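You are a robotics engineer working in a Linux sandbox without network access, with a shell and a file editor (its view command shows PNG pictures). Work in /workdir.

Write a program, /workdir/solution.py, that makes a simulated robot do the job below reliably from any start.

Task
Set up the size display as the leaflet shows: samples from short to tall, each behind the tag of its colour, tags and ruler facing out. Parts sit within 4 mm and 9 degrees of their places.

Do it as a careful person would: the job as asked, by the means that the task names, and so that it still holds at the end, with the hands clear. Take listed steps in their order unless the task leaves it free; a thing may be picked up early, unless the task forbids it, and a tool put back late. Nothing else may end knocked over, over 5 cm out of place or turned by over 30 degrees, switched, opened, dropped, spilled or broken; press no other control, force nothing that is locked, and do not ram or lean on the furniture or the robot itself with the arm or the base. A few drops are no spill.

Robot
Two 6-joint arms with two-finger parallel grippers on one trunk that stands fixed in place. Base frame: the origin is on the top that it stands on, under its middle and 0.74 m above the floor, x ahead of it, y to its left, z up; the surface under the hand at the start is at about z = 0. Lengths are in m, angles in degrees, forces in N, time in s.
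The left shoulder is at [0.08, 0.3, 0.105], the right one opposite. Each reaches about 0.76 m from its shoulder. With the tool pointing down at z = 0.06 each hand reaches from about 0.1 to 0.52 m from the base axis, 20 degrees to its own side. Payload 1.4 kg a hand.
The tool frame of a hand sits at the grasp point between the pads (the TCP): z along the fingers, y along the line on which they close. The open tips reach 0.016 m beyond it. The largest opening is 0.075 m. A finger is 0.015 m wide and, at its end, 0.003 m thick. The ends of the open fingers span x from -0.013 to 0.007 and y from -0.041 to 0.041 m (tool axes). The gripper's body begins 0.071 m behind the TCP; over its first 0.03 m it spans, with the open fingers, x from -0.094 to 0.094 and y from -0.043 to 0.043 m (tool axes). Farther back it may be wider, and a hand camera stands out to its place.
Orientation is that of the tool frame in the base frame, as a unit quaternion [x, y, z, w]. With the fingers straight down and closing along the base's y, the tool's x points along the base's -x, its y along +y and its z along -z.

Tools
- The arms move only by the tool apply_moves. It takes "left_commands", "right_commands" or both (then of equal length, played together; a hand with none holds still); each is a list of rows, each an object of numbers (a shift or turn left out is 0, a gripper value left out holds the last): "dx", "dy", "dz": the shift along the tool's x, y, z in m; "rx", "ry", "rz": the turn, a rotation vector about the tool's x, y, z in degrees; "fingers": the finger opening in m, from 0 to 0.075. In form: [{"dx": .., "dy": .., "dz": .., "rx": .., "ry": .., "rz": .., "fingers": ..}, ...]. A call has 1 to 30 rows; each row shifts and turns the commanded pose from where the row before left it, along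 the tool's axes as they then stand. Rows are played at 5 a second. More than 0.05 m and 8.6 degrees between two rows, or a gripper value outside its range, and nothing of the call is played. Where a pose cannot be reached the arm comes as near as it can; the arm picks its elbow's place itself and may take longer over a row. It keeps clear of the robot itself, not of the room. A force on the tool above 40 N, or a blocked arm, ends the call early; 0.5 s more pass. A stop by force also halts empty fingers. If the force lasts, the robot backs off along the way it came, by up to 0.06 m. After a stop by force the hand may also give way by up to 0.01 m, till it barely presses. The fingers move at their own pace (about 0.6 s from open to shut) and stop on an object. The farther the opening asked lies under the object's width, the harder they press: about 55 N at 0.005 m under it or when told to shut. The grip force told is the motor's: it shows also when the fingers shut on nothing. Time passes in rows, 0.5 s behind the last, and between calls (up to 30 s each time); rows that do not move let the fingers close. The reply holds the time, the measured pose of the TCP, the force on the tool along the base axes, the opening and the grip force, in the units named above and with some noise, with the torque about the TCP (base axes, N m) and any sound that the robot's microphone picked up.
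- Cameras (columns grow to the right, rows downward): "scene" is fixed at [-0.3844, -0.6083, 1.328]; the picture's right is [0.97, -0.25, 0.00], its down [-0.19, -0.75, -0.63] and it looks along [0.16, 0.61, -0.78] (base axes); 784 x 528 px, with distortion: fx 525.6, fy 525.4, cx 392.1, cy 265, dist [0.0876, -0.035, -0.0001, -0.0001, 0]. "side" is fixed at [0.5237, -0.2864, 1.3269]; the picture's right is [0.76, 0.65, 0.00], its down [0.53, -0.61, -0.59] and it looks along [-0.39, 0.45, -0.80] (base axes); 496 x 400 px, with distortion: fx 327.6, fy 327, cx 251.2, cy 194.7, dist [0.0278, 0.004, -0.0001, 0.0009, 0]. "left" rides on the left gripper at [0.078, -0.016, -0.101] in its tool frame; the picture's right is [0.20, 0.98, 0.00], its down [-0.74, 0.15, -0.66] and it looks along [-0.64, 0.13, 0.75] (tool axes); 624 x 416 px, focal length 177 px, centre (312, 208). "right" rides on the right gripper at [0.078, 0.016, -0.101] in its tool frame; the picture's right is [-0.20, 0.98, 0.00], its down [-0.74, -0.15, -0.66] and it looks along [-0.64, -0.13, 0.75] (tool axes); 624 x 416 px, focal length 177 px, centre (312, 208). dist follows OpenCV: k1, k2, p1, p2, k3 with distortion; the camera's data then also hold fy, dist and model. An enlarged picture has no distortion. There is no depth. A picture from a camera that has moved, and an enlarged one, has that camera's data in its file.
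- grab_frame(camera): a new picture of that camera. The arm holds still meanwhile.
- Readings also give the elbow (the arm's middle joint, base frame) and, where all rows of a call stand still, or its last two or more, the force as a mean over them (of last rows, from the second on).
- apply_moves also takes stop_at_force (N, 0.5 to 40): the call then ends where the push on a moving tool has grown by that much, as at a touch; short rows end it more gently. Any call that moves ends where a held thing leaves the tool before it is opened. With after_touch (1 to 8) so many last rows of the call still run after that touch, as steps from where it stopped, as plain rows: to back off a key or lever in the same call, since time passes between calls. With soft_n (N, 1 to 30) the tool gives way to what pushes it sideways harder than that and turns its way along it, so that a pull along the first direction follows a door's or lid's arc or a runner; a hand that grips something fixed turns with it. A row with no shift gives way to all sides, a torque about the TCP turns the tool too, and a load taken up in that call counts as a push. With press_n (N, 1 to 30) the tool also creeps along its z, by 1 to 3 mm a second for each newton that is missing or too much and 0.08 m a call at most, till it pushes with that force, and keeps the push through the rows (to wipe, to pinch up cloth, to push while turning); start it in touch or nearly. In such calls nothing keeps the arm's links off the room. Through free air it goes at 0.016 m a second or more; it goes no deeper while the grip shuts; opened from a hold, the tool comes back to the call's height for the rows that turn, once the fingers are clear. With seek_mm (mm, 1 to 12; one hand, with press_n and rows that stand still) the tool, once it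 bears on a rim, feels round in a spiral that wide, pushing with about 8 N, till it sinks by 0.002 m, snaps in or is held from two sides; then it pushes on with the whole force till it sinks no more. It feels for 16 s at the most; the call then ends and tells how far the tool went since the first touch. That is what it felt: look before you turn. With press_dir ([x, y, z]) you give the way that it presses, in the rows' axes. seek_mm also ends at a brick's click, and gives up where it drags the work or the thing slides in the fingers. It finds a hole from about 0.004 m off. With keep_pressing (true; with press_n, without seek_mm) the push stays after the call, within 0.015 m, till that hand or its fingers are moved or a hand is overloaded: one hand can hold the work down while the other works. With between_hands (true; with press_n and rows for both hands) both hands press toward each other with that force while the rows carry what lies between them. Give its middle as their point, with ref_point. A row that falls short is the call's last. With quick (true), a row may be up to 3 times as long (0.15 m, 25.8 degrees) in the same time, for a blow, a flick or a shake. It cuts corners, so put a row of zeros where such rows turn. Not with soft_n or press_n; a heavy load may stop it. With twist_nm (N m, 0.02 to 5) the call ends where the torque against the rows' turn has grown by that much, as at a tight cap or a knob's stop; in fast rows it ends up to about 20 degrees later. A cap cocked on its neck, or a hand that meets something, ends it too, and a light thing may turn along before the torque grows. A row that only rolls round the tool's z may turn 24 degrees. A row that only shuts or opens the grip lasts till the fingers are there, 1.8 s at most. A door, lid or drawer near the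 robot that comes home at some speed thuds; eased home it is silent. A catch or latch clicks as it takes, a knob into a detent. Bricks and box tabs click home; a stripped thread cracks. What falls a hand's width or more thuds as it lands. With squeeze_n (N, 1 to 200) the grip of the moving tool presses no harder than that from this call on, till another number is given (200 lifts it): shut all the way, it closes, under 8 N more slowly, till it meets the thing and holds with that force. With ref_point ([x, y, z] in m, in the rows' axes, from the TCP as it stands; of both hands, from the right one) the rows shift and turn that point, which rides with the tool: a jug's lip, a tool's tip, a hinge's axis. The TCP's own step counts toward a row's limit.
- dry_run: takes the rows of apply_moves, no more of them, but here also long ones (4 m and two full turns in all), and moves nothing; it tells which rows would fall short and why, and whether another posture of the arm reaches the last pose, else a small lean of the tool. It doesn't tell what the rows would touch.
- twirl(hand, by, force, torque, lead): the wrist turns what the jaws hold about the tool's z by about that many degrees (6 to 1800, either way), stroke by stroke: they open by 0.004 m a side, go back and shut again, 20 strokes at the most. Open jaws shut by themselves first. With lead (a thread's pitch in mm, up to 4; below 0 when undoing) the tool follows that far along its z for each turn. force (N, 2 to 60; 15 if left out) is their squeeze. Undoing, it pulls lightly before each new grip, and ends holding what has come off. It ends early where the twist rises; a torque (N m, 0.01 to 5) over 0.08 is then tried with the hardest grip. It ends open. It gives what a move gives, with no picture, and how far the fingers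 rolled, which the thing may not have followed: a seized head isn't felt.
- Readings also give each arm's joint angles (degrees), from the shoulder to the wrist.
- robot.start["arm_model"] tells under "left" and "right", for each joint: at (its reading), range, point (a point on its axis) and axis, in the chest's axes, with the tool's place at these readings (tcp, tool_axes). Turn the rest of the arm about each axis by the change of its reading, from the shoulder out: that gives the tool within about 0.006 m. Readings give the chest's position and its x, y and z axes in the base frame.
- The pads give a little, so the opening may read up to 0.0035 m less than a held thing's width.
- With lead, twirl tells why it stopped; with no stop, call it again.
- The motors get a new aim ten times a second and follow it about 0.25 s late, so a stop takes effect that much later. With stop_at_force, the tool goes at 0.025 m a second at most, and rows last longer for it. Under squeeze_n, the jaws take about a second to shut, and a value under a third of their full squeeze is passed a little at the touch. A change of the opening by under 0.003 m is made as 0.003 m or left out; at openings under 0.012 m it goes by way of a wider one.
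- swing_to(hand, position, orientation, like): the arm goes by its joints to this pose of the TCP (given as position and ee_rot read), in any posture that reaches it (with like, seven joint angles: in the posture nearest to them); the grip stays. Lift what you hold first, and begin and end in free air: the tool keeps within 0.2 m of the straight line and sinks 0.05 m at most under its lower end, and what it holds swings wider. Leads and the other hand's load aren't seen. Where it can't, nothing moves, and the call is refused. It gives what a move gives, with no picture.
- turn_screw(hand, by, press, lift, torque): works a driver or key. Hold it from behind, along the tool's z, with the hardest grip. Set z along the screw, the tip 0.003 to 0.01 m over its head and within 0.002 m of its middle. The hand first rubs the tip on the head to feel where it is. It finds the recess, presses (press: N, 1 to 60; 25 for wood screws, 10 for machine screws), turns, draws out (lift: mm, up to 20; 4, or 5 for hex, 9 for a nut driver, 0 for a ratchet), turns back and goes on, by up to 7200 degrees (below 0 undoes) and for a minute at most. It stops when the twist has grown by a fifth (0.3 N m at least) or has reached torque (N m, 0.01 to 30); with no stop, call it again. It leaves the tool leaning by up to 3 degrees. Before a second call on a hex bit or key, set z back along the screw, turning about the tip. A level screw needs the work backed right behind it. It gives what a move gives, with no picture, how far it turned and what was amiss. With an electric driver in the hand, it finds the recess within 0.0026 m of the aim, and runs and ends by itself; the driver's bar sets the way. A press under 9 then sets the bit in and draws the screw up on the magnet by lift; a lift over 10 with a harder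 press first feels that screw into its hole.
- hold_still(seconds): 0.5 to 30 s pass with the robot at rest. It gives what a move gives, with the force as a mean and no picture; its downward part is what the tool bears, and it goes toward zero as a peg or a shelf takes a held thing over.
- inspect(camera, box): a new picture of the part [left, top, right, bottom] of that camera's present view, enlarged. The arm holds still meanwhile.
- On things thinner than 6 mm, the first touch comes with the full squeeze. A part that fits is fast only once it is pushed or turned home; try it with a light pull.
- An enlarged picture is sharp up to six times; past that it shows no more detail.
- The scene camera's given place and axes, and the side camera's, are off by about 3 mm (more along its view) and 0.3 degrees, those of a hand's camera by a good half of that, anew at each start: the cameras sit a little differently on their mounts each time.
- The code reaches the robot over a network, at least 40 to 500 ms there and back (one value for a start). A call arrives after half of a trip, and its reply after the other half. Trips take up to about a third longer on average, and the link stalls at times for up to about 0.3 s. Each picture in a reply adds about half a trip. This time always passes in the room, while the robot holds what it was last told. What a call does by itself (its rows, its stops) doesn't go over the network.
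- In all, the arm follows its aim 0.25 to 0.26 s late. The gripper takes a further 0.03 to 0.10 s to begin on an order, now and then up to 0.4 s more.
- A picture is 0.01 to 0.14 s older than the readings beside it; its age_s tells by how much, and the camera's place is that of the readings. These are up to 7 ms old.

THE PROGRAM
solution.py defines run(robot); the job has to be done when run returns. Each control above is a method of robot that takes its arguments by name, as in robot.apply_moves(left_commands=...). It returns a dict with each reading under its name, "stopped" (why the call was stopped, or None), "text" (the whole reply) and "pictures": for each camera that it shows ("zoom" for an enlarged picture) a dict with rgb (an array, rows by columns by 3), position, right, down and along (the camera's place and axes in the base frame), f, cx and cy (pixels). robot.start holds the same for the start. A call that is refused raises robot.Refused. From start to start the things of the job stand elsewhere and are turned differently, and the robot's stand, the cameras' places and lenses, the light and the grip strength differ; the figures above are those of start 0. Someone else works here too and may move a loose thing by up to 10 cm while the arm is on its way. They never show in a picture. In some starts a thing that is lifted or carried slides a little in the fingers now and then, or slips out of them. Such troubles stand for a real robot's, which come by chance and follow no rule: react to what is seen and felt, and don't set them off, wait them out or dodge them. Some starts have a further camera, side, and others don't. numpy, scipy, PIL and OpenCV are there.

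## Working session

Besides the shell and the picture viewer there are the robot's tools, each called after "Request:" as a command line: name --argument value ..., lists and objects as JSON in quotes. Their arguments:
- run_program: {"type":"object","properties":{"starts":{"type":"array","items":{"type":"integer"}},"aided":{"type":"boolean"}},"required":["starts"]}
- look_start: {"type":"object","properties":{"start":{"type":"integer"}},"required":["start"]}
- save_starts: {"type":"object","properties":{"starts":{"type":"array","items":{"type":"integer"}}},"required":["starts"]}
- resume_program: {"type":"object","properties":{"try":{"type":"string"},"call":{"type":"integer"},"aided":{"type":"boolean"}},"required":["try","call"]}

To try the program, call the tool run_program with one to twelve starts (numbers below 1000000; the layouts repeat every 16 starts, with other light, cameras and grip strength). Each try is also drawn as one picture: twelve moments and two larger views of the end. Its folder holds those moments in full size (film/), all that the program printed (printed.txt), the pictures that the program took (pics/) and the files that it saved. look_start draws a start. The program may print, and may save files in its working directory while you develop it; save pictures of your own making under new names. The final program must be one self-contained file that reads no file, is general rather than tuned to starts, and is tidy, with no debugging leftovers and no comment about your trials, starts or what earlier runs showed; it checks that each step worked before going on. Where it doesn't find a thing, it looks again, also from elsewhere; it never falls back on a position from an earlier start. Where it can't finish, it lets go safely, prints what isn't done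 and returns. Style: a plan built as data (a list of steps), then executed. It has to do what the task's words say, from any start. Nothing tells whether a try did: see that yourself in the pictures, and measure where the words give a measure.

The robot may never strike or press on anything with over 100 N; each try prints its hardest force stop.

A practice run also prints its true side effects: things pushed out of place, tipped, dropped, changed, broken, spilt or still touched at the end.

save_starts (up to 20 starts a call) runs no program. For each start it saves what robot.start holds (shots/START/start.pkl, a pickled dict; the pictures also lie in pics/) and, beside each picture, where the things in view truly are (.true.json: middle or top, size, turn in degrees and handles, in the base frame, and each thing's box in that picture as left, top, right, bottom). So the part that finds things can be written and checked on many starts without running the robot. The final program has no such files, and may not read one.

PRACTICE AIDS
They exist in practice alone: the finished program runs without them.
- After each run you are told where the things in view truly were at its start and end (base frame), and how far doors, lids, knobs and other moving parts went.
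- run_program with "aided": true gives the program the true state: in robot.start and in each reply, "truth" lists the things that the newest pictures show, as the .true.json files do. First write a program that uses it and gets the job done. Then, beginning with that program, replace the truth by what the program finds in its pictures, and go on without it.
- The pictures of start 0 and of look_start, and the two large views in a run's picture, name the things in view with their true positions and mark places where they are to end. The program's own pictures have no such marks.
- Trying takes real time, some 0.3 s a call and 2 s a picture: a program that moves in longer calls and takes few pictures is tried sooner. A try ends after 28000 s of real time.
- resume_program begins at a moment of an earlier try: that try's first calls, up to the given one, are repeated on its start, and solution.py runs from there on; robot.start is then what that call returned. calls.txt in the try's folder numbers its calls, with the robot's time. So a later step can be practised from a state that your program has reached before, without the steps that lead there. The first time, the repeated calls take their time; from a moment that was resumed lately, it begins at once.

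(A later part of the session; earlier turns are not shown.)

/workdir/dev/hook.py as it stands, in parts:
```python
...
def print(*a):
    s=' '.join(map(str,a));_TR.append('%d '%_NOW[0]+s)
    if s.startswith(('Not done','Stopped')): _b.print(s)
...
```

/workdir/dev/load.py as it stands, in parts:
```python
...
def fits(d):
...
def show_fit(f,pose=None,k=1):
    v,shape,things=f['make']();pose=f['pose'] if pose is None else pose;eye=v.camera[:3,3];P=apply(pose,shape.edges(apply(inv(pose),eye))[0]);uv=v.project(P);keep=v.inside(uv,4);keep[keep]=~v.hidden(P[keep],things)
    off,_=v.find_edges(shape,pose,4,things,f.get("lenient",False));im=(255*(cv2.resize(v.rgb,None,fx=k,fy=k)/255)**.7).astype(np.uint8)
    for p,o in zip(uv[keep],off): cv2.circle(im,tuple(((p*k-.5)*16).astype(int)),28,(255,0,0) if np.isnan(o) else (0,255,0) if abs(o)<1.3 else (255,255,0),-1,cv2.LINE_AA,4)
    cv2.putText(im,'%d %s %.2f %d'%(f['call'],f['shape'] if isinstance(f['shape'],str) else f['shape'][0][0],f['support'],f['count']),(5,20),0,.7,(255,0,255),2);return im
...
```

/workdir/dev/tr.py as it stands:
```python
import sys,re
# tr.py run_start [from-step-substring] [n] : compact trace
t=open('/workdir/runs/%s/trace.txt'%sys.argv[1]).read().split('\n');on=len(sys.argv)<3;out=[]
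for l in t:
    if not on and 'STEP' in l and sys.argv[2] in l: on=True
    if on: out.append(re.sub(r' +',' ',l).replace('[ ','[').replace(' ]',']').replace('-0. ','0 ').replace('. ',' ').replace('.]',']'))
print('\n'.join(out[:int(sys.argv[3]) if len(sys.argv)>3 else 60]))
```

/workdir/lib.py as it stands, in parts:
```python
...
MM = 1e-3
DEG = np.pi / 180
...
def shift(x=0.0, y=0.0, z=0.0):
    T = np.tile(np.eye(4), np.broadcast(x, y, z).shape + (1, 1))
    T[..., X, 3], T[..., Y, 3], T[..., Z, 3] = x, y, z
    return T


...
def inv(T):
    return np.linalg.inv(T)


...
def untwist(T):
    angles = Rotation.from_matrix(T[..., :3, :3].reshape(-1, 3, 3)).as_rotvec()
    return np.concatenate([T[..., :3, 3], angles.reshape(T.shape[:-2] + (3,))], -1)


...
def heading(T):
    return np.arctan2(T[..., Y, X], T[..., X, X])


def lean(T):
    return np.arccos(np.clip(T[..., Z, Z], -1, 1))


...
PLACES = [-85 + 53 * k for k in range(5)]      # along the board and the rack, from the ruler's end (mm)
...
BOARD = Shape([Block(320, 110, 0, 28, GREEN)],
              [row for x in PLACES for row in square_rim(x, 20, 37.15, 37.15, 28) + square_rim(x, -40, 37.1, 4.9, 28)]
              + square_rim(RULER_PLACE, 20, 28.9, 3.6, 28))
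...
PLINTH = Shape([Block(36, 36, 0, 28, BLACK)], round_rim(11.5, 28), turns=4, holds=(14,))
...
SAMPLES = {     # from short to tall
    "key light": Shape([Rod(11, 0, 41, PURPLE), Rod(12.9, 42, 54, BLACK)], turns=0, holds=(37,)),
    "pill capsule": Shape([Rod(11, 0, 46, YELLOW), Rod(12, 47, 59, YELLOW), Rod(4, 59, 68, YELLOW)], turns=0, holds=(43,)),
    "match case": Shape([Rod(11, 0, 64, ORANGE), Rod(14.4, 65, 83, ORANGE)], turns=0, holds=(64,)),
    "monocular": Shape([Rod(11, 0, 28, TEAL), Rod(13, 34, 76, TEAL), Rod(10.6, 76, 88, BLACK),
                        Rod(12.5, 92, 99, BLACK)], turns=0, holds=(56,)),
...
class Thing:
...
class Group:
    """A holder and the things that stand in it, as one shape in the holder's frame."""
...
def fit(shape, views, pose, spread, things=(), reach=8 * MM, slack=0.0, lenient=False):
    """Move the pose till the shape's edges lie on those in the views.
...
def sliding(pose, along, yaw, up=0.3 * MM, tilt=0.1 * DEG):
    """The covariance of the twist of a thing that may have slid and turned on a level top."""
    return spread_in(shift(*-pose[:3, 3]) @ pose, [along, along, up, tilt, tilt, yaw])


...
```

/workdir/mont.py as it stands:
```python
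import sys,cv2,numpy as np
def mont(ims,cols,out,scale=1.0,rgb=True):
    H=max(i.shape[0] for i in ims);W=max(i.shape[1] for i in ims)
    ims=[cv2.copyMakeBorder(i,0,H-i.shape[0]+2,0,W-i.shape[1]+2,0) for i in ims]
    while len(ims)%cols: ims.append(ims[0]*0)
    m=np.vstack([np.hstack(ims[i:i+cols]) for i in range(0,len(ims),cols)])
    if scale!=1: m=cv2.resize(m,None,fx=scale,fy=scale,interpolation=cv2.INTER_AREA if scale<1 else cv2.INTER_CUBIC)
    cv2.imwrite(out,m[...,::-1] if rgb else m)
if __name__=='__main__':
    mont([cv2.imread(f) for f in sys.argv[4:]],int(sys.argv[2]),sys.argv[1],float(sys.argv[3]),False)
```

View /workdir/runs/019_start104/film.png

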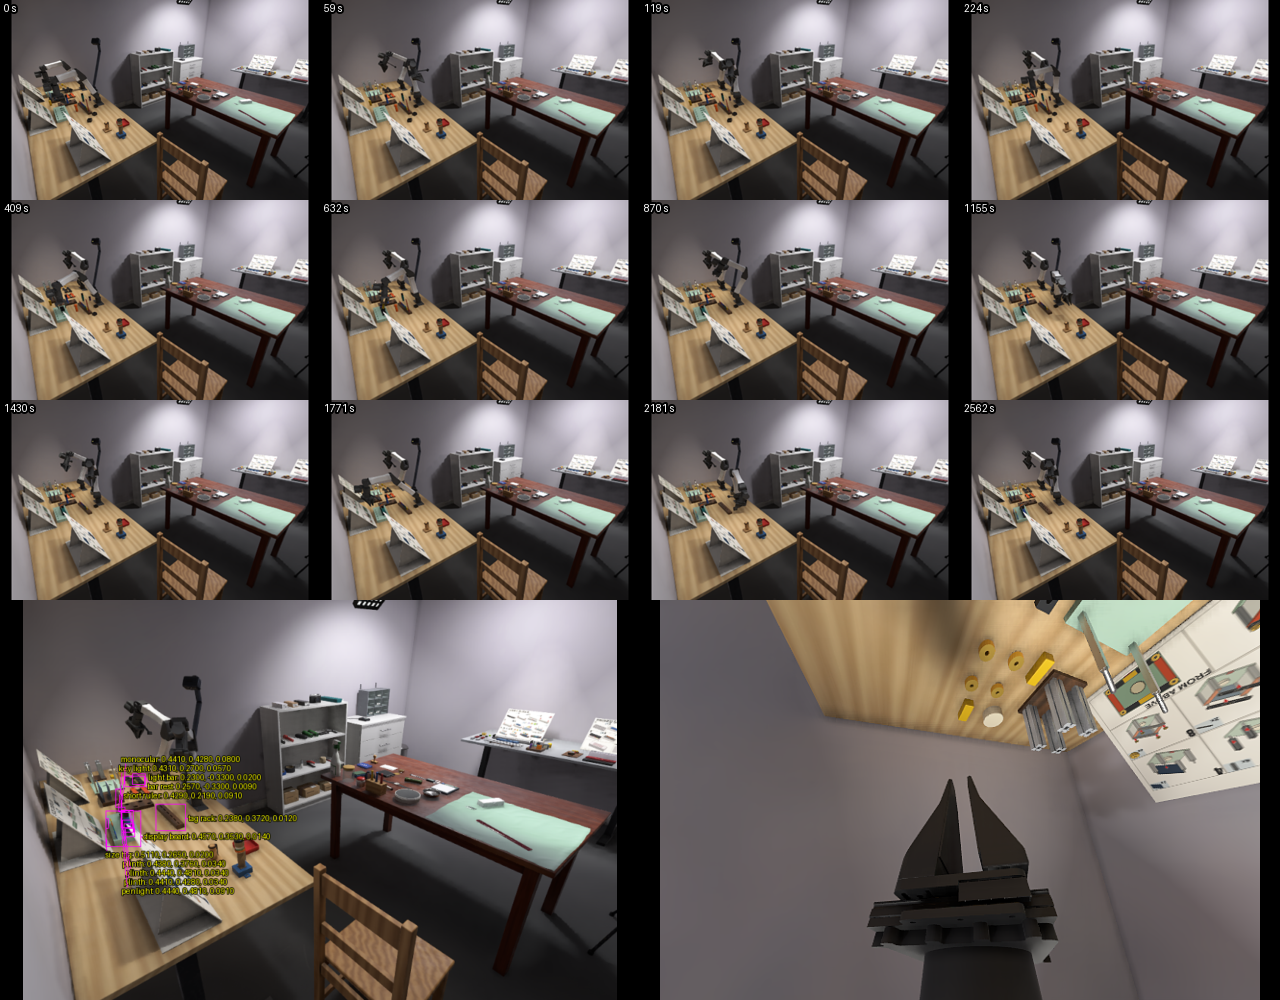

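```bash
cd /workdir; export OMP_NUM_THREADS=1; cat dev/sf2.py; sed -n 1,40p dev/sf.py; cat dev/load.py
```

```text
from load import *
# sf2.py run:call[:index] ... : small overlays of single-view fits (or the plain picture), several runs
T=[];C={}
for a in sys.argv[1:]:
    d,c,*k=a.split(':');d=glob.glob('/workdir/runs/*_start'+d)[-1] if '_' not in d else '/workdir/runs/'+d
    if d not in C: C[d]=fits(d),load(d)
    F=[f for f in C[d][0] if f['call']==int(c)]
    if F: im=show_fit(F[int(k[0]) if k else 0])
    else:
        j=int(c)
        while not C[d][1][j][2].get('pictures'): j-=1
        im=rgb(list(C[d][1][j][2]['pictures'].values())[0]);cv2.putText(im,str(j),(5,20),0,.7,(255,0,255),2)
    T.append(cv2.resize(im,(468,312),interpolation=cv2.INTER_AREA))
while len(T)%3: T.append(T[0]*0)
cv2.imwrite('/workdir/tmp/a.png',np.vstack([np.hstack(T[i:i+3]) for i in range(0,len(T),3)])[...,::-1])
from load import *
# sf.py run call[:index] ... : overlays of single-view fits
F=fits('/workdir/runs/'+sys.argv[1]);T=[]
for a in sys.argv[2:]:
    c,_,k=a.partition(':');f=[f for f in F if f['call']==int(c)][int(k or 0)];T.append(show_fit(f))
while len(T)%2: T.append(T[0]*0)
cv2.imwrite('/workdir/tmp/a.png',np.vstack([np.hstack(T[i:i+2]) for i in range(0,len(T),2)])[...,::-1])
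import sys,glob,pickle,os; sys.path.insert(0,'/workdir')
from lib import *
from mont import mont
np.set_printoptions(precision=3,suppress=True,linewidth=170)
def load(d):
    L=pickle.load(open(d+'/log.pkl','rb'));files=sorted(f for f in glob.glob(d+'/pics/*.png') if not os.path.basename(f).startswith('000_'))
    files.sort(key=lambda f:int(os.path.basename(f).split('_')[0]));it=iter(files)
    for i,(n,kw,r) in enumerate(L):
        for c,p in r.get('pictures',{}).items():
            p['file']=f'{d}/pics/000_{c}.png' if i==0 else next(it)
    return L
def rgb(p): return cv2.imread(p['file'])[...,::-1].copy()
def sdir(n): return glob.glob(f'/workdir/runs/01[01]_start{32+n}')[0]
def truth_of(L):
    out=[]
    for n,kw,r in L:
        for t in r.get('truth',[]) or []:
            if not any(o['name']==t['name'] and norm(np.subtract(o['centre'],t['centre']))<.01 for o in out): out.append(t)
    return out
def views_of(d):
    L=load(d)
    class R: start=L[0][2]
    arms={h:Arm(R,h) for h in SIDES};V=[];cmd={h:links(a.read)[-1] for h,a in arms.items()}
    for n,kw,r in L[1:]:
        if n=='apply_moves':
            for h,a in arms.items():
                for row in kw.get(h+'_commands',[]): cmd[h]=cmd[h]@rowT(row)
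                a.note(r);a.aim=joints_for(cmd[h])
        elif n in('grab_frame','inspect'):
            p=list(r['pictures'].values())[0];v=View(arms[kw['camera']],dict(p,rgb=rgb(p)));v.file=p['file'];V.append(v)
    for a in arms.values():
        W=[v.rgb for v in V if v.arm is a and v.f<200]
        if W: a.gains=whiteness(W)
    return arms,V,truth_of(L)
def draw(v,things,im=None,k=1):
    im=cv2.resize(v.rgb,None,fx=k,fy=k,interpolation=cv2.INTER_CUBIC) if im is None else im
    for t in things:
        P=apply(t.pose,t.shape.edges(apply(inv(t.pose),v.camera[:3,3]))[0]);h=v.hidden(P,[o for o in things if o is not t])
        for p,hh in zip(v.project(P),h):
            if v.inside(p): cv2.circle(im,tuple(((p*k-.5)*16).astype(int)),12,(255,0,255) if not hh else (0,200,255),-1,cv2.LINE_AA,4)
    return im
ORDER=['pill capsule','monocular','penlight','key light','match case']
def scene(n):
    arms,V,T=views_of(sdir(n));E,B=pickle.load(open(f'/workdir/tmp/cal{n}.pkl','rb'))
    for h,a in arms.items(): a.error=E[h]
    for v in V: v.locate()
    tb=[t for t in T if t['name']=='display board'][0];G=B@inv(standing(*tb['centre'][:2],tb['yaw']*DEG))
    P=lambda t:G@standing(*t['centre'][:2],t['yaw']*DEG,t['foot_top_z'][0])
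    th=[Thing('board',BOARD,B)];ru=[t for t in T if t['name']=='short ruler'][0];th.append(Thing('ruler',RULER,P(ru)))
    tags=sorted([t for t in T if t['name']=='size tag'],key=lambda t:-t['centre'][1])
    R=P(tags[0]);R=R@shift(.135-norm(np.subtract(tags[0]['centre'],ru['centre'])[:2]),0,-.012)
    for k,x in zip(ORDER,PLACES): th.append(Thing(k+' tag',TAGS[k],R@shift(x*MM,0,.012)))
    th.append(Thing('rack',RACK,R))
    for t in T:
        if t['name']=='plinth': th.append(Thing('plinth',PLINTH,P(t)))
        if t['name'] in SAMPLES: th.append(Thing(t['name'],SAMPLES[t['name']],P(t)))
    return arms,V,th
def crop(v,shape,pose,things=(),size=240,slack=3):
    eye=v.camera[:3,3];P=apply(pose,shape.edges(apply(inv(pose),eye))[0]);uv=v.project(P);keep=v.inside(uv,4);keep[keep]=~v.hidden(P[keep],things)
    off,_=v.find_edges(shape,pose,slack,things);c=v.project(apply(pose,shape.corners));c=c[v.inside(c,-100)] if v.inside(c,-100).any() else c
    m=(c.max(0)+c.min(0))/2;k=size/(np.ptp(c,axis=0).max()*1.25+12);A=np.array([[k,0,size/2-k*(m[0]-.5)-.5],[0,k,size/2-k*(m[1]-.5)-.5]])
    im=cv2.warpAffine(v.rgb,A,(size,size),flags=cv2.INTER_CUBIC);im=(255*(im/255)**.7).astype(np.uint8)
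    for p,o in zip(uv[keep],off): cv2.circle(im,tuple((((p-m)*k+size/2-.5)*16).astype(int)),18,(255,0,0) if np.isnan(o) else (0,255,0) if abs(o)<1.3 else (255,255,0),-1,cv2.LINE_AA,4)
    return im
def fake_scene(n):
    arms,V,th=scene(n);S=Scene.__new__(Scene);S.arms=list(arms.values());S.board=th[0];S.things=list(th)
    S.things+=[Thing('leaflet',LEAFLET,p,8*MM) for p in pickle.load(open(f'/workdir/tmp/leaf{n}.pkl','rb'))]
    pen=[t for t in th if t.name=='penlight'][0]
    W=[v for v in V if v.f<200]
    tray=settle(TRAY,V,best_oblong(votes(V,GRID+UP*.02,BROWN)*(norm(GRID-pen.pose[:3,3])<.16)*(th[[t.name for t in th].index('rack')].distance(GRID)>.005),TRAY),S.things,yaw=2*DEG);S.things.append(Thing('tray',TRAY,tray.pose))
    S.wide=W;S.map_clutter();return S,V
def moves(d,h='left'):
    L=load(d)
    class R: start=L[0][2]
    a=Arm(R,h);cmd=links(a.read)[-1];out=[]
    for i,(nm,kw,r) in enumerate(L):
        if nm=='apply_moves' and h+'_commands' in kw and 'refused' not in r:
            A=[joints_for(cmd)]
            for row in kw[h+'_commands']: cmd=cmd@rowT(row);A.append(joints_for(cmd))
            q0=a.read;a.note(r);out.append(dict(i=i,aims=np.array(A),q0=q0,q=a.read,kw=kw,r=r))
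            if r['stopped'] or any('out of reach' in k for k in r): cmd=links(a.read)[-1]
    return out
ALLSHAPES=dict(board=BOARD,rack=RACK,tray=TRAY,leaflet=LEAFLET,plinth=PLINTH,ruler=RULER,**SAMPLES,**{k+' tag':s for k,s in TAGS.items()})
def fits(d):
    L=load(d);F=pickle.load(open(d+'/fits.pkl','rb'))
    class R: start=L[0][2]
    for f in F:
        def mk(f=f):
            a=Arm(R,f['hand']);a.error=f['error'];a.gains=f['gains'];a.read=f['q'];a.aim=f['q']+f['pull'];a.width=f['width']
            k=f['call']
            while not L[k][2].get('pictures'): k-=1
            p=list(L[k][2]['pictures'].values())[0];return View(a,dict(p,rgb=rgb(p))),(ALLSHAPES[f['shape']] if isinstance(f['shape'],str) else Group([Thing(n,ALLSHAPES[n],P) for n,P in f['shape']])),[Thing(n,ALLSHAPES[n],P) for n,P in f['things']]
        f['make']=mk
    return F
def show_fit(f,pose=None,k=1):
    v,shape,things=f['make']();pose=f['pose'] if pose is None else pose;eye=v.camera[:3,3];P=apply(pose,shape.edges(apply(inv(pose),eye))[0]);uv=v.project(P);keep=v.inside(uv,4);keep[keep]=~v.hidden(P[keep],things)
    off,_=v.find_edges(shape,pose,4,things,f.get("lenient",False));im=(255*(cv2.resize(v.rgb,None,fx=k,fy=k)/255)**.7).astype(np.uint8)
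    for p,o in zip(uv[keep],off): cv2.circle(im,tuple(((p*k-.5)*16).astype(int)),28,(255,0,0) if np.isnan(o) else (0,255,0) if abs(o)<1.3 else (255,255,0),-1,cv2.LINE_AA,4)
    cv2.putText(im,'%d %s %.2f %d'%(f['call'],f['shape'] if isinstance(f['shape'],str) else f['shape'][0][0],f['support'],f['count']),(5,20),0,.7,(255,0,255),2);return im
def rowT(row): return twist([round(row.get(k,0),n)*u for k,u,n in zip(("dx","dy","dz","rx","ry","rz"),(1,1,1,DEG,DEG,DEG),(4,4,4,2,2,2))])
```

```bash
cd /workdir/dev; export OMP_NUM_THREADS=1; python3 sf.py 019_start104 576:0 576:1 1179:1 1237 1238:1 1203:1
```

```text
(no output)
```

View /workdir/tmp/a.png

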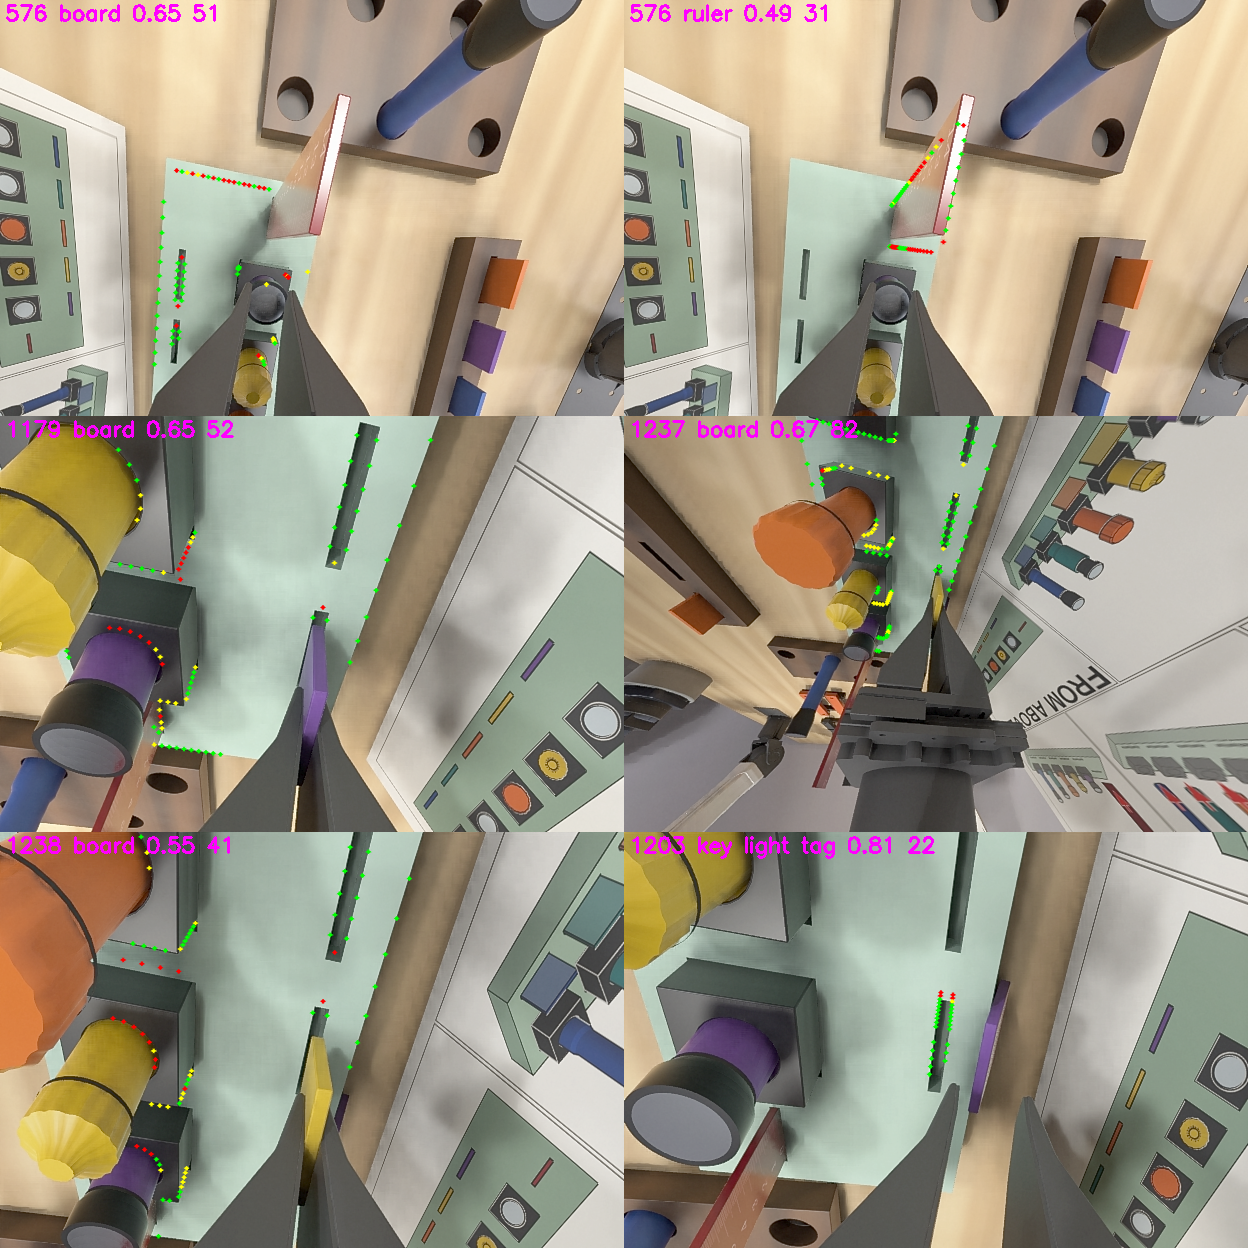

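```bash
cd /workdir; python3 dev/tr.py 019_start104 "plinth 1" 400 | grep -v -E "^[0-9]+ (over|dip|sway|wall|up|width|land|entry|held)" | cut -c1-130 | head -120
```

```text
191 STEP plinth 1
191 take plinth [428.6 601.1 -0.3] left 1.54 16 36 True
196 see plinth 0.98 88 [1.3 0.1 -0.2 0.2 -0.1 -0.3]
207 see display board 1.0 271 [-0.7 0.3 0.6 0 0 -0.1]
208 see display board 0.88 136 [0.1 0.1 0.1 0 0 0]
211 see display board 0.89 142 [-0.2 -0.4 -0.2 0 0 -0.1]
218 push [1.5 -0.1 -5.7] [7.8 8.8 0.3] [-0.1 0.2 -0.2 -2.2 -1.5 0.2]
222 home [-0.1 0.6 -9.3] [0.1 0.1 0.1] [0 0.2 0.1 1.8 0.7 -0.6]
227 see display board 0.91 192 [-0.1 0.9 -0.4 0.1 0.1 0.3]
227 see plinth 0.99 73 [-0.1 -0.4 -0.4 -0.8 0.2 -0.3]
227 STEP plinth 2
227 take plinth [293.6 671.4 -0.3] left 1.68 8 36 True
231 see plinth 0.99 89 [0.7 0.1 0.2 0.1 -0.1 1.1]
242 see display board 1.0 181 [0 -0.8 0.6 -0.3 0 -0.3]
243 see display board 0.88 115 [0.2 -0.1 -0.1 -0.1 -0.1 -0]
246 see display board 0.87 111 [0.5 -0.3 -0.1 -0.2 0 0.1]
255 push [1.3 0.4 -6.1] [-6.9 7.7 0.1] [0.4 0.5 -0.1 1.3 1.6 -0.4]
258 home [1.8 0.1 -8.8] [0.1 -0.3 0.2] [-0.2 0 0.2 -0.9 -0.7 0.4]
263 see display board 0.85 200 [0.9 0.9 -0.3 0.3 0.1 0]
263 see plinth 0.87 66 [-1 -0.5 1.3 -0.9 1 0.9]
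263 STEP plinth 3
263 take plinth [214 577.3 -0] left 2.44 8 36 True
268 see plinth 0.87 78 [0.4 -0.2 0.4 0 0 -0.7]
282 see display board 0.93 207 [-0.9 -0.5 0.6 -0.1 0.2 -0]
283 see display board 0.8 101 [0.2 -0.1 -0.1 0 0.1 -0]
286 see display board 0.82 102 [0.4 -0.1 -0.7 0 0 0]
295 push [0.5 1 -6.3] [-7.2 7.6 0] [0.3 0.7 0.2 1.3 1.6 -0.3]
299 home [1 1 -8.9] [-0.1 -0.2 0.2] [-0.2 0.4 0.6 -0.5 -0.6 0.4]
304 see display board 0.84 192 [0.3 0.8 -0.3 0.2 -0.2 0.1]
304 see plinth 0.82 62 [-1.3 -0.6 1.6 -0.7 0.9 0.2]
304 STEP plinth 4
304 take plinth [389.9 800.8 -0.1] left 2.65 40 36 True
308 see plinth 0.98 88 [-0.9 1.3 -0.6 0.2 0.2 -0.4]
322 see display board 0.84 147 [-0.4 -0.3 0.4 -0.2 -0.1 -0.1]
323 see display board 0.81 113 [-0.2 0.1 0.1 0.2 -0.1 0]
326 see display board 0.74 100 [0.2 -0.2 -0.5 0.2 0 0]
335 push [1 0.9 -5.3] [-7.6 7.7 1] [0.4 0.8 0.1 1.8 1.7 -0.4]
339 home [0.8 0.7 -8.3] [0.2 -0.1 0] [-0.2 0.2 1.3 -0.3 -2.7 -0.1]
344 see display board 0.88 189 [1.2 0.1 1 -0.1 -0.3 0]
344 see plinth 1.0 66 [1.2 0.3 -0.6 0.2 0.1 0]
344 STEP plinth 5
344 take plinth [137.6 409.6 0.1] left 4.07 16 36 True
350 TROUBLE the left arm has no way past the robot's body
350 take plinth [137.6 409.6 0.1] left 5.12 24 36 True
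354 TROUBLE the left arm has no way past the robot's body
354 take plinth [137.6 409.6 0.1] left 7.01 16 36 True
358 TROUBLE the left arm has no way past the robot's body
358 STEP plinth 5
358 STEP key light
358 take key light [123.8 184.8 0.1] left 1.15 16 26 True
365 see key light 0.93 54 [1.8 -3.1 0.3 0 0.1 -0]
378 see display board 0.84 387 [-1.6 -0.3 -0.5 0.1 0.3 0.1]
379 see display board 0.77 286 [-0.1 0.1 0 0 0.1 -0]
382 see display board 0.74 258 [0.4 0.5 -0.4 0 -0.1 0.1]
391 push [-0.3 0.1 -7.7] [12.6 -11.2 -0.7] [-0.2 0.5 0.2 0.6 -1.4 0.2]
395 home [-0.5 0.8 -18.4] [0.1 0.1 0.1] [0.1 0.3 1.2 -0.3 0.6 -0.5]
400 see display board 0.64 154 [-0.6 2 1.4 -0.7 0.1 0.6]
400 see key light 0.82 32 [0.3 0.5 -0.3 0.3 0.3 -0]
400 STEP pill capsule
400 take pill capsule [508.8 39.8 -0.1] left 1.02 24 24 True
405 see pill capsule 0.88 65 [1.1 -0.4 -0.5 -0.1 0 -0]
419 see display board 0.99 168 [1.2 -2.5 -1.7 -0.1 0.1 -0.6]
420 see display board 0.88 137 [-0.5 -0.1 0 -0.1 0 0]
423 see display board 0.86 125 [1.6 -0.1 0.5 0.1 0 0]
429 push [2.5 4.8 -7.9] [-10.2 11.2 0.2] [0.1 0.3 -0.2 1 0.8 -0.4]
433 home [1 1.7 -18.4] [0.5 -0.2 0.2] [-0.2 1.6 1.5 -1.3 0 -0.4]
438 see display board 0.96 200 [-0.7 -0.1 0.2 0.2 -0.4 -0.2]
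438 see pill capsule 0.85 46 [0.8 0.3 0.4 0.9 -0.2 -0]
438 STEP match case
438 take match case [328.3 378.9 -0] left 0.85 16 29 True
443 see match case 0.85 58 [1.2 1.1 -1.7 0.2 -0.1 -0]
457 see display board 0.9 181 [-0.5 -0.7 -0.9 -0.1 0.2 -0]
458 see display board 0.75 133 [0 -0.1 -0.2 0 0 0]
460 see display board 0.75 125 [1.1 0.8 -0.4 0.1 0 0.1]
466 TROUBLE the left hand did not get to its place
470 see display board 0.9 188 [-1.1 -1.4 1.6 -0.1 0.1 -0.3]
471 see display board 0.75 144 [-0.1 0 0 0 0.1 -0]
473 see display board 0.75 127 [1 1.3 -1.8 0.2 -0.1 0.3]
478 push [-3 -0.2 -6.6] [-12 -10.7 0.2] [0.3 0.5 -0.1 1 1 -0.5]
482 home [-1.7 0.6 -17.9] [0 0.2 0.1] [-0.2 0.3 1.2 -0.7 -0.6 -0.4]
487 see display board 0.84 152 [-0.4 1 1.5 -0.1 0.3 -0.3]
487 see match case 0.93 43 [0.2 2.5 -1.6 2.7 -0.1 -0]
487 STEP monocular
487 take monocular [190.2 142.6 -0.1] left 0.96 16 26 True
494 see monocular 0.82 72 [-0.1 -3.5 -0.6 0.1 0.1 -0]
507 see display board 0.87 131 [-0.5 -0.5 -0.7 0 -0.1 0.1]
508 see display board 0.92 100 [-0.3 0.1 0.2 0.2 -0.1 0.1]
511 see display board 0.93 91 [-0.4 -0.3 0.9 0.1 0 -0.1]
520 push [5.4 -2.5 -7.7] [11.7 10.2 0.6] [0.2 0.3 -0.2 0.6 0.5 -0.4]
524 home [1.3 -2.2 -19.3] [-0.3 -0.3 0.2] [-0.3 0.1 1.1 -0.6 -1.1 -0.3]
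529 see display board 0.94 96 [1 0.7 -0.1 0.1 0 0.2]
529 see monocular 0.88 60 [0.4 -0.9 -0.3 -0.3 -0.5 -0]
529 STEP ruler
529 take ruler [244 507.2 4.3] left 4.47 24 3 True
535 see tag rack 1.0 45 [0.7 -0.3 1.6 0 0.1 -0]
536 see tag rack 1.0 44 [0 -0.1 0.8 0 0.1 -0]
550 see display board 0.88 95 [2.9 -0.4 0 0 0 0]
551 see display board 0.7 75 [0.3 0 -0.5 0.1 0 -0.1]
554 see display board 0.78 79 [0.9 -0.7 -1.7 0.1 0 0.1]
564 push [-3.8 -1.4 -3.6] [0.6 -11.3 0.1] [-0.2 1.1 0.3 -0.5 -0.8 0.1]
568 home [-4.4 -0.2 -18] [0 0.6 -0.3] [0.4 0 1.6 -1.6 3.9 -0.3]
570 wigg [-4 -0.5 -18.7] [-0.6 0.5 -0.8] [0.4 0.9 1.2 -1.1 5.3 0.2]
576 see display board 0.65 51 [0.2 1.8 -0.5 0 -0.1 0.3]
576 see ruler 0.49 31 [-0.2 -2.3 0.1 -1.1 -0.1 0.1]
576 TROUBLE the ruler is not where it was
736 ruler [0.41, 0.38, 0.23, 0.17, 0.13, 0.12, 0.11, 0.11, 0.04, 0.03]
745 again ruler [0.41, 0.41, 0.34, 0.18] [3.7 -6 78.9 0.1 -179.9 -6.1]
756 again ruler [0.14, 0.06, 0.21] [-2.4 1.2 6 -2.8 -0.5 -0.3]
759 again ruler [0.11, 0.24] [-0.8 1 6.8 -2.8 -1.3 -0.2]
762 again ruler [0.1, 0.07, 0.3] [-1.6 1.1 5.5 -3.2 -0.7 -0.1]
779 again ruler [0.06, 0.03] [-17.4 -5.5 0 0 0 -35.4]
782 again ruler [0.08, 0.03] [-11.9 9.7 0 0 0 -20.7]
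785 again ruler [0.06, 0.05] [-10.2 11.7 0 0 0 -119.2]
795 again ruler [0.1, 0.0] [-18.6 23.7 0 0 0 -133.3]
798 again ruler [0.1, 0.0] [-18.5 23.7 0 0 0 -134.3]
807 again ruler [0.08, 0.01, 0.02] [21.7 -8.4 0 0 0 -24.5]
810 again ruler [0.06, 0.01, 0.02] [21.9 -8.4 0 0 0 -24.7]
814 again ruler [0.07, 0.02, 0.02] [23.9 -9.9 0 0 0 -29.2]
828 again ruler [0.0] [0 0 0 0 0 0]
839 again ruler [0.0] [0 0 0 0 0 0]
```

```bash
cd /workdir/dev; export OMP_NUM_THREADS=1; cat > t_g.py <<'E'
from load import *
F=fits('/workdir/runs/'+sys.argv[1])
for c in sys.argv[2:]:
    f=[f for f in F if f['call']==int(c) and not isinstance(f['shape'],str)][0]
    print(c,'board',f['pose'][:3,3]/MM,untwist(f['pose'])[3:]/DEG)
    for n,P in f['shape']: print('   ',n,P[:3,3]/MM,round(lean(P)/DEG,1),round(heading(P)/DEG,1))
    for n,P in f['things']:
        if n in SAMPLES or n=='ruler' or 'tag' in n:
            R=inv(f['start'])@P
            if abs(R[1,3])<.06 and abs(R[0,3])<.16: print('  o',n,R[:3,3]/MM)
E
python3 t_g.py 019_start104 550 1238
```

```text
550 board [466.451 354.569   0.254] [-0.38  -0.225 86.173]
    board [ 0. -0.  0.] 0.0 -0.0
    plinth [-85.358  20.078  19.639] 0.8 -90.3
    plinth [-32.961  19.525  21.278] 1.3 0.9
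    plinth [19.738 19.388 21.56 ] 1.1 0.2
    plinth [75.242 20.271 19.444] 0.2 0.0
  o key light [-84.44   19.967  29.69 ]
  o pill capsule [-31.43   20.686  30.427]
  o match case [23.458 20.445 28.435]
  o monocular [74.72  20.636 29.693]
  o ruler [-131.245   21.456   45.489]
1238 board [464.761 353.332   2.572] [-0.272  0.237 85.841]
    board [0. 0. 0.] 0.0 0.0
    plinth [-85.358  20.078  19.639] 0.8 -90.3
    plinth [-32.961  19.525  21.278] 1.3 0.9
    plinth [19.738 19.388 21.56 ] 1.1 0.2
    plinth [75.242 20.271 19.444] 0.2 0.0
    key light tag [-82.498 -40.208  15.978] 2.0 -0.4
  o key light [-84.44   19.967  29.69 ]
  o pill capsule [-31.43   20.686  30.427]
  o match case [23.458 20.445 28.435]
  o monocular [74.72  20.636 29.693]
  o pill capsule tag [-31.644 -39.455  47.495]
```

```bash
cd /workdir/dev; export OMP_NUM_THREADS=1; cat > t_ms.py <<'E'
from load import *
F=fits('/workdir/runs/'+sys.argv[1]);T=[]
for c in sys.argv[2:]:
    f=[f for f in F if f['call']==int(c) and not isinstance(f['shape'],str) and f['shape'][0][0]=='board'][0]
    v,shape,things=f['make']()
    R=[]
    for dx in (-8,-4,0,4,8):
      for dz in (-4,0,4):
        p=f['pose']@shift(dx*MM,0,dz*MM)
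        s=fit(shape,[v],p,sliding(p,8*MM,6*DEG,5*MM,1.5*DEG),things,4*MM,lenient=True);R.append(s)
    R.sort(key=lambda s:-s.count)
    print(c,v.f,'was',round(f['support'],2),f['count'],[(round(s.support,2),s.count) for s in R[:4]],untwist(inv(f['pose'])@R[0].pose)/U)
    T.append(show_fit(f,R[0].pose))
while len(T)%2: T.append(T[0]*0)
cv2.imwrite('/workdir/tmp/a.png',np.vstack([np.hstack(T[i:i+2]) for i in range(0,len(T),2)])[...,::-1])
E
python3 t_ms.py 019_start104 554 576 1179 1238
```

```text
554 449.1 was 0.78 79 [(0.99, 105), (0.99, 105), (1.0, 105), (0.99, 105)] [-5.95   0.772  2.25   0.944  0.051 -0.019]
576 279.0 was 0.65 51 [(0.91, 82), (0.91, 82), (0.91, 81), (0.9, 79)] [-6.15   0.518  1.906  0.405 -0.017 -0.023]
1179 428.2 was 0.65 52 [(0.7, 53), (0.65, 52), (0.64, 52), (0.63, 52)] [-1.089 -0.411 -1.352 -0.454  0.247 -0.078]
1238 472.1 was 0.55 41 [(0.61, 48), (0.54, 43), (0.54, 43), (0.55, 42)] [-1.803 -0.291 -1.67  -0.012  0.575  0.174]
```

View /workdir/tmp/a.png

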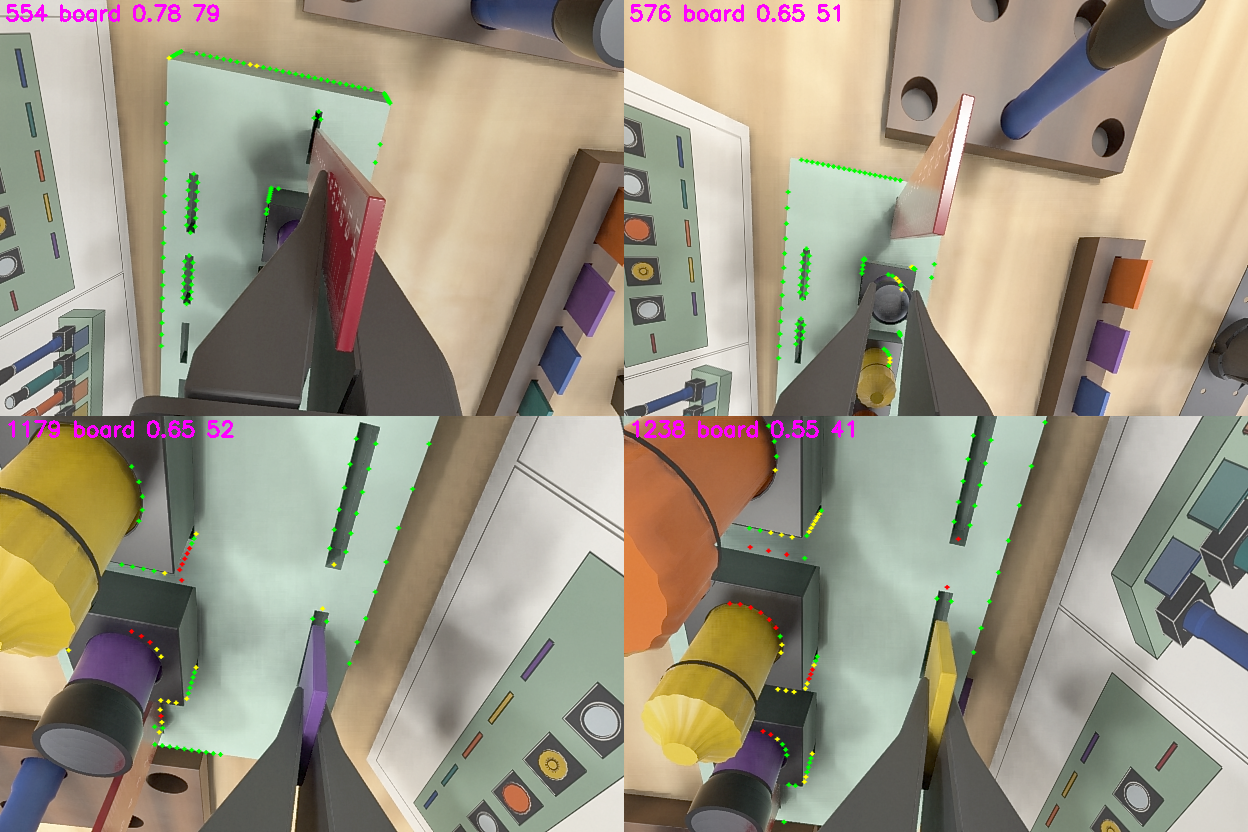

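```bash
cd /workdir/dev; export OMP_NUM_THREADS=1; cat > t_ms2.py <<'E'
from load import *
F=fits('/workdir/runs/'+sys.argv[1]);T=[]
for c in sys.argv[2:]:
    f=[f for f in F if f['call']==int(c) and not isinstance(f['shape'],str) and f['shape'][0][0]=='board'][0]
    v,shape,things=f['make']()
    # nominal
    mem=[Thing('b',BOARD,np.eye(4))]+[Thing('p',PLINTH,shift(x*MM,.02,.02)) for x in PLACES[:4]]
    G=Group(mem);R=[]
    for dx in (-8,-4,0,4,8):
      for dz in (-4,0,4):
        p=f['pose']@shift(dx*MM,0,dz*MM)
        s=fit(G,[v],p,sliding(p,8*MM,6*DEG,5*MM,1.5*DEG),things,4*MM,lenient=True);R.append(s)
    R.sort(key=lambda s:-s.count)
    print(c,v.f,'was',round(f['support'],2),f['count'],[(round(s.support,2),s.count) for s in R[:4]],untwist(inv(f['pose'])@R[0].pose)/U)
    f['make']=lambda:(v,G,things)
    T.append(show_fit(f,R[0].pose,2))
cv2.imwrite('/workdir/tmp/a.png',np.hstack([t[:,:860] for t in T])[...,::-1])
E
python3 t_ms2.py 019_start104 1179 1238
```

```text
1179 428.2 was 0.65 52 [(0.75, 56), (0.75, 56), (0.78, 56), (0.74, 55)] [-1.879 -0.283 -0.485 -0.618 -0.297  0.066]
1238 472.1 was 0.55 41 [(0.73, 54), (0.71, 53), (0.71, 53), (0.71, 53)] [-1.67  -0.114 -0.77   0.032 -0.288  0.182]
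```

View /workdir/tmp/a.png

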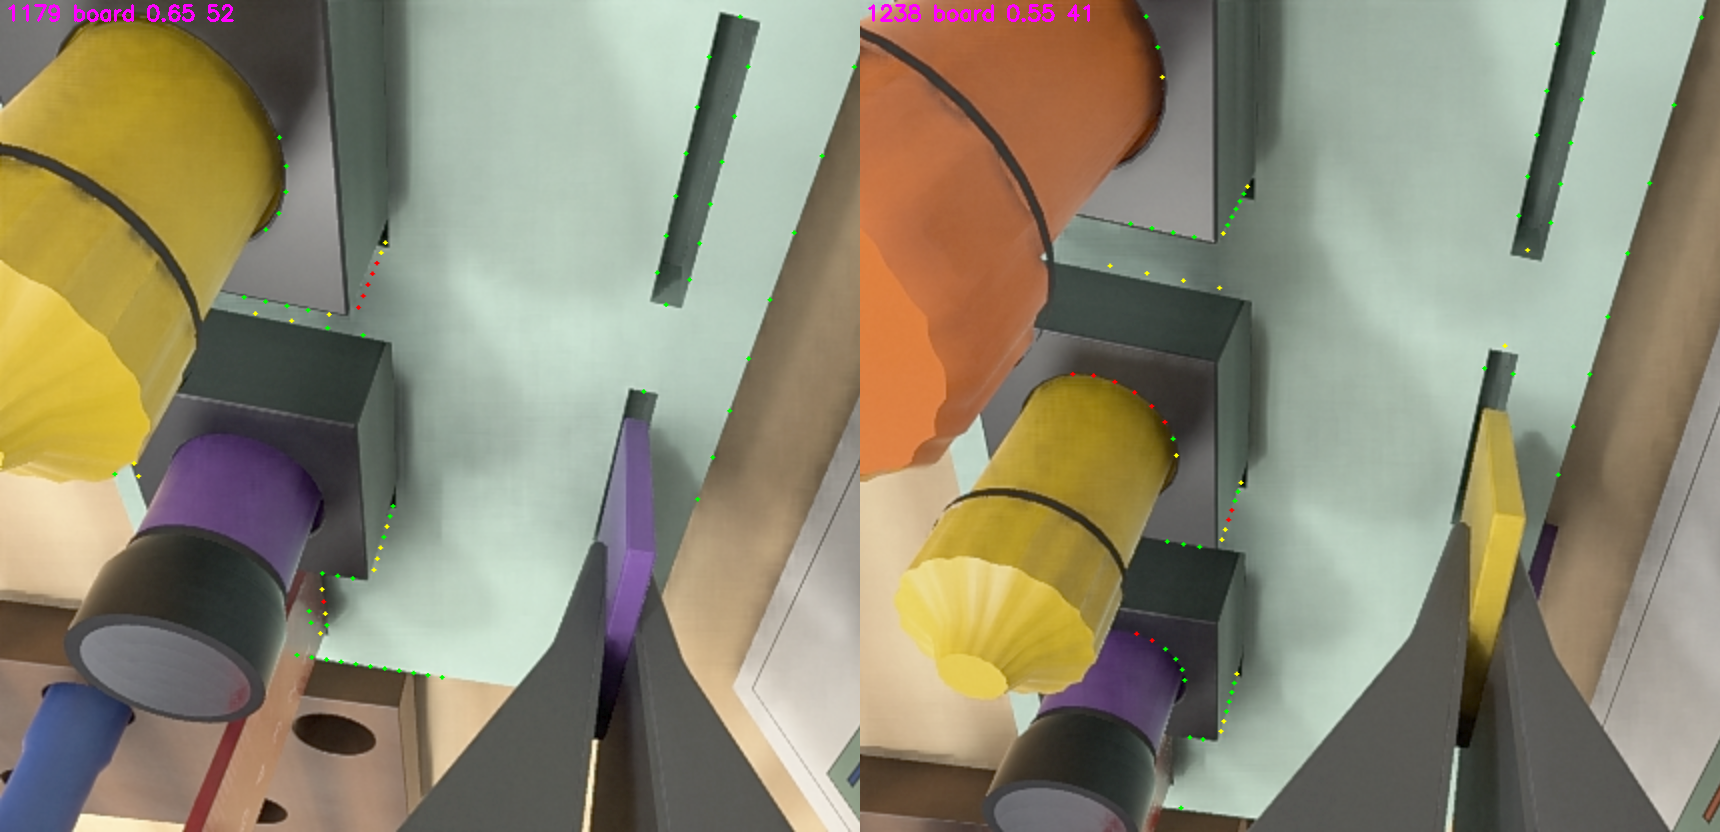

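```bash
cd /workdir; cat > dev/t_thin.py <<'E'
import sys,re,glob
for d in sorted(sum([glob.glob('/workdir/runs/%s*'%a) for a in sys.argv[1:]],[])):
    step='';row=[]
    def flush():
        global row
        if row and ('tag' in step or 'ruler' in step): print(d[-8:],step[:7],' '.join(row))
        row=[]
    for l in open(d+'/trace.txt'):
        if 'STEP' in l: flush();step=l.split('STEP')[1].strip()
        m=re.match(r'\d+\s+(over|dip|sway|wall|push|up|home|wigg)\s+\[(.*?)\]',l)
        if m:
            v=[float(x) for x in m[2].split()]
            if m[1]=='over': flush()
            if m[1] in('over','dip','sway'): row.append('%s(%.1f,%.1f)'%(m[1][0],v[1],v[2]))
            if m[1]=='home': row.append('H(%.0f,%.0f,%.0f)'%tuple(v))
        if 'TROUBLE' in l: row.append('!'+l.split()[-1]);flush()
    flush()
E
python3 dev/t_thin.py 019 018_start85 017_start6
```

```text
_start64 ruler o(2.1,3.4) d(1.8,1.4) H(4,-1,0) !in
_start64 ruler o(0.7,1.9) d(1.4,1.5) H(1,-2,0) !in
_start64 ruler o(1.5,1.4) d(1.5,-2.2) H(2,-4,-19) !was
_start64 key lig o(2.0,1.6) d(1.3,-0.8) H(-2,1,0) !in
_start64 key lig o(1.7,2.2) d(1.3,-1.3) H(-3,2,0) !in
_start64 key lig o(1.9,-0.1) d(1.1,-5.2) H(-4,1,-1) !in
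_start64 key lig o(1.8,2.1) d(1.2,-1.2) H(-4,1,0) !in
_start64 key lig o(1.3,1.7) d(1.3,-4.6) H(-3,-0,-2) !in
_start64 key lig o(1.9,1.3) d(1.5,-6.0) H(-2,0,-4) !in
_start64 key lig o(1.7,1.2) d(2.0,-5.8) H(-1,0,-6) !in
_start64 key lig o(5.0,4.4) d(5.3,-3.0)
_start85 ruler o(0.2,2.2) d(0.4,-5.9) H(2,0,-3) !in
_start85 ruler o(-2.4,0.2) d(-2.2,-1.1) s(1.3,-1.0) s(0.4,-1.0) s(-0.8,-2.4) s(-0.9,-3.1) H(-0,-1,-21)
_start85 key lig o(-2.1,1.9) d(-2.1,-3.5) H(-1,-2,-10)
_start85 pill ca o(0.2,1.4) d(-1.0,-5.7) H(-1,-2,-11)
_start85 match c o(-1.2,-1.5) d(-1.9,-5.2) H(-1,-1,-13)
_start85 monocul o(-0.6,1.9) d(0.1,-4.0) H(-2,-1,-11)
_start85 penligh o(-0.3,1.5) d(-0.7,-4.4) H(2,-2,-12)
start104 ruler o(0.0,2.6) d(-0.7,-2.5) s(-0.6,-2.5) H(-4,-0,-18) !was
start104 key lig o(-0.1,1.5) d(-3.5,-0.7) s(-4.0,-2.1) s(-10.8,-1.9) s(-15.1,-3.9) H(1,-15,-16)
start104 pill ca !place
start104 pill ca o(0.0,1.8) d(-2.3,-3.0) H(7,-0,-4) !in
start104 pill ca o(-0.3,1.8) d(0.1,-7.3) H(-2,0,-14)
start104 match c o(0.0,1.6) d(0.6,-6.5) H(0,1,-13)
start104 monocul o(1.0,2.5) d(0.7,-2.4) s(0.4,-6.1) H(-0,0,-14)
start104 penligh o(-0.2,0.7) d(-0.4,-3.8) H(3,1,-11)
_start98 ruler !was
_start98 ruler o(-0.4,1.4) d(-0.1,-4.9) H(-0,1,-20)
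_start98 key lig o(1.1,0.7) d(0.0,-4.6) H(0,1,-13)
_start98 pill ca o(-0.3,0.9) d(-0.3,-2.9) H(-1,0,-13)
_start98 match c o(1.3,1.6) d(1.2,-3.7) H(1,0,-13)
_start98 monocul o(-0.4,1.7) d(-2.9,-1.0) s(-3.9,-1.3) s(-15.2,-1.0) s(-11.1,-0.9) s(-11.3,-0.8) !seat
_start98 monocul o(-0.4,0.1) d(-0.1,-4.4) H(1,-0,-13)
_start98 penligh o(0.2,0.9) d(0.9,-3.4) H(2,0,-14)
```

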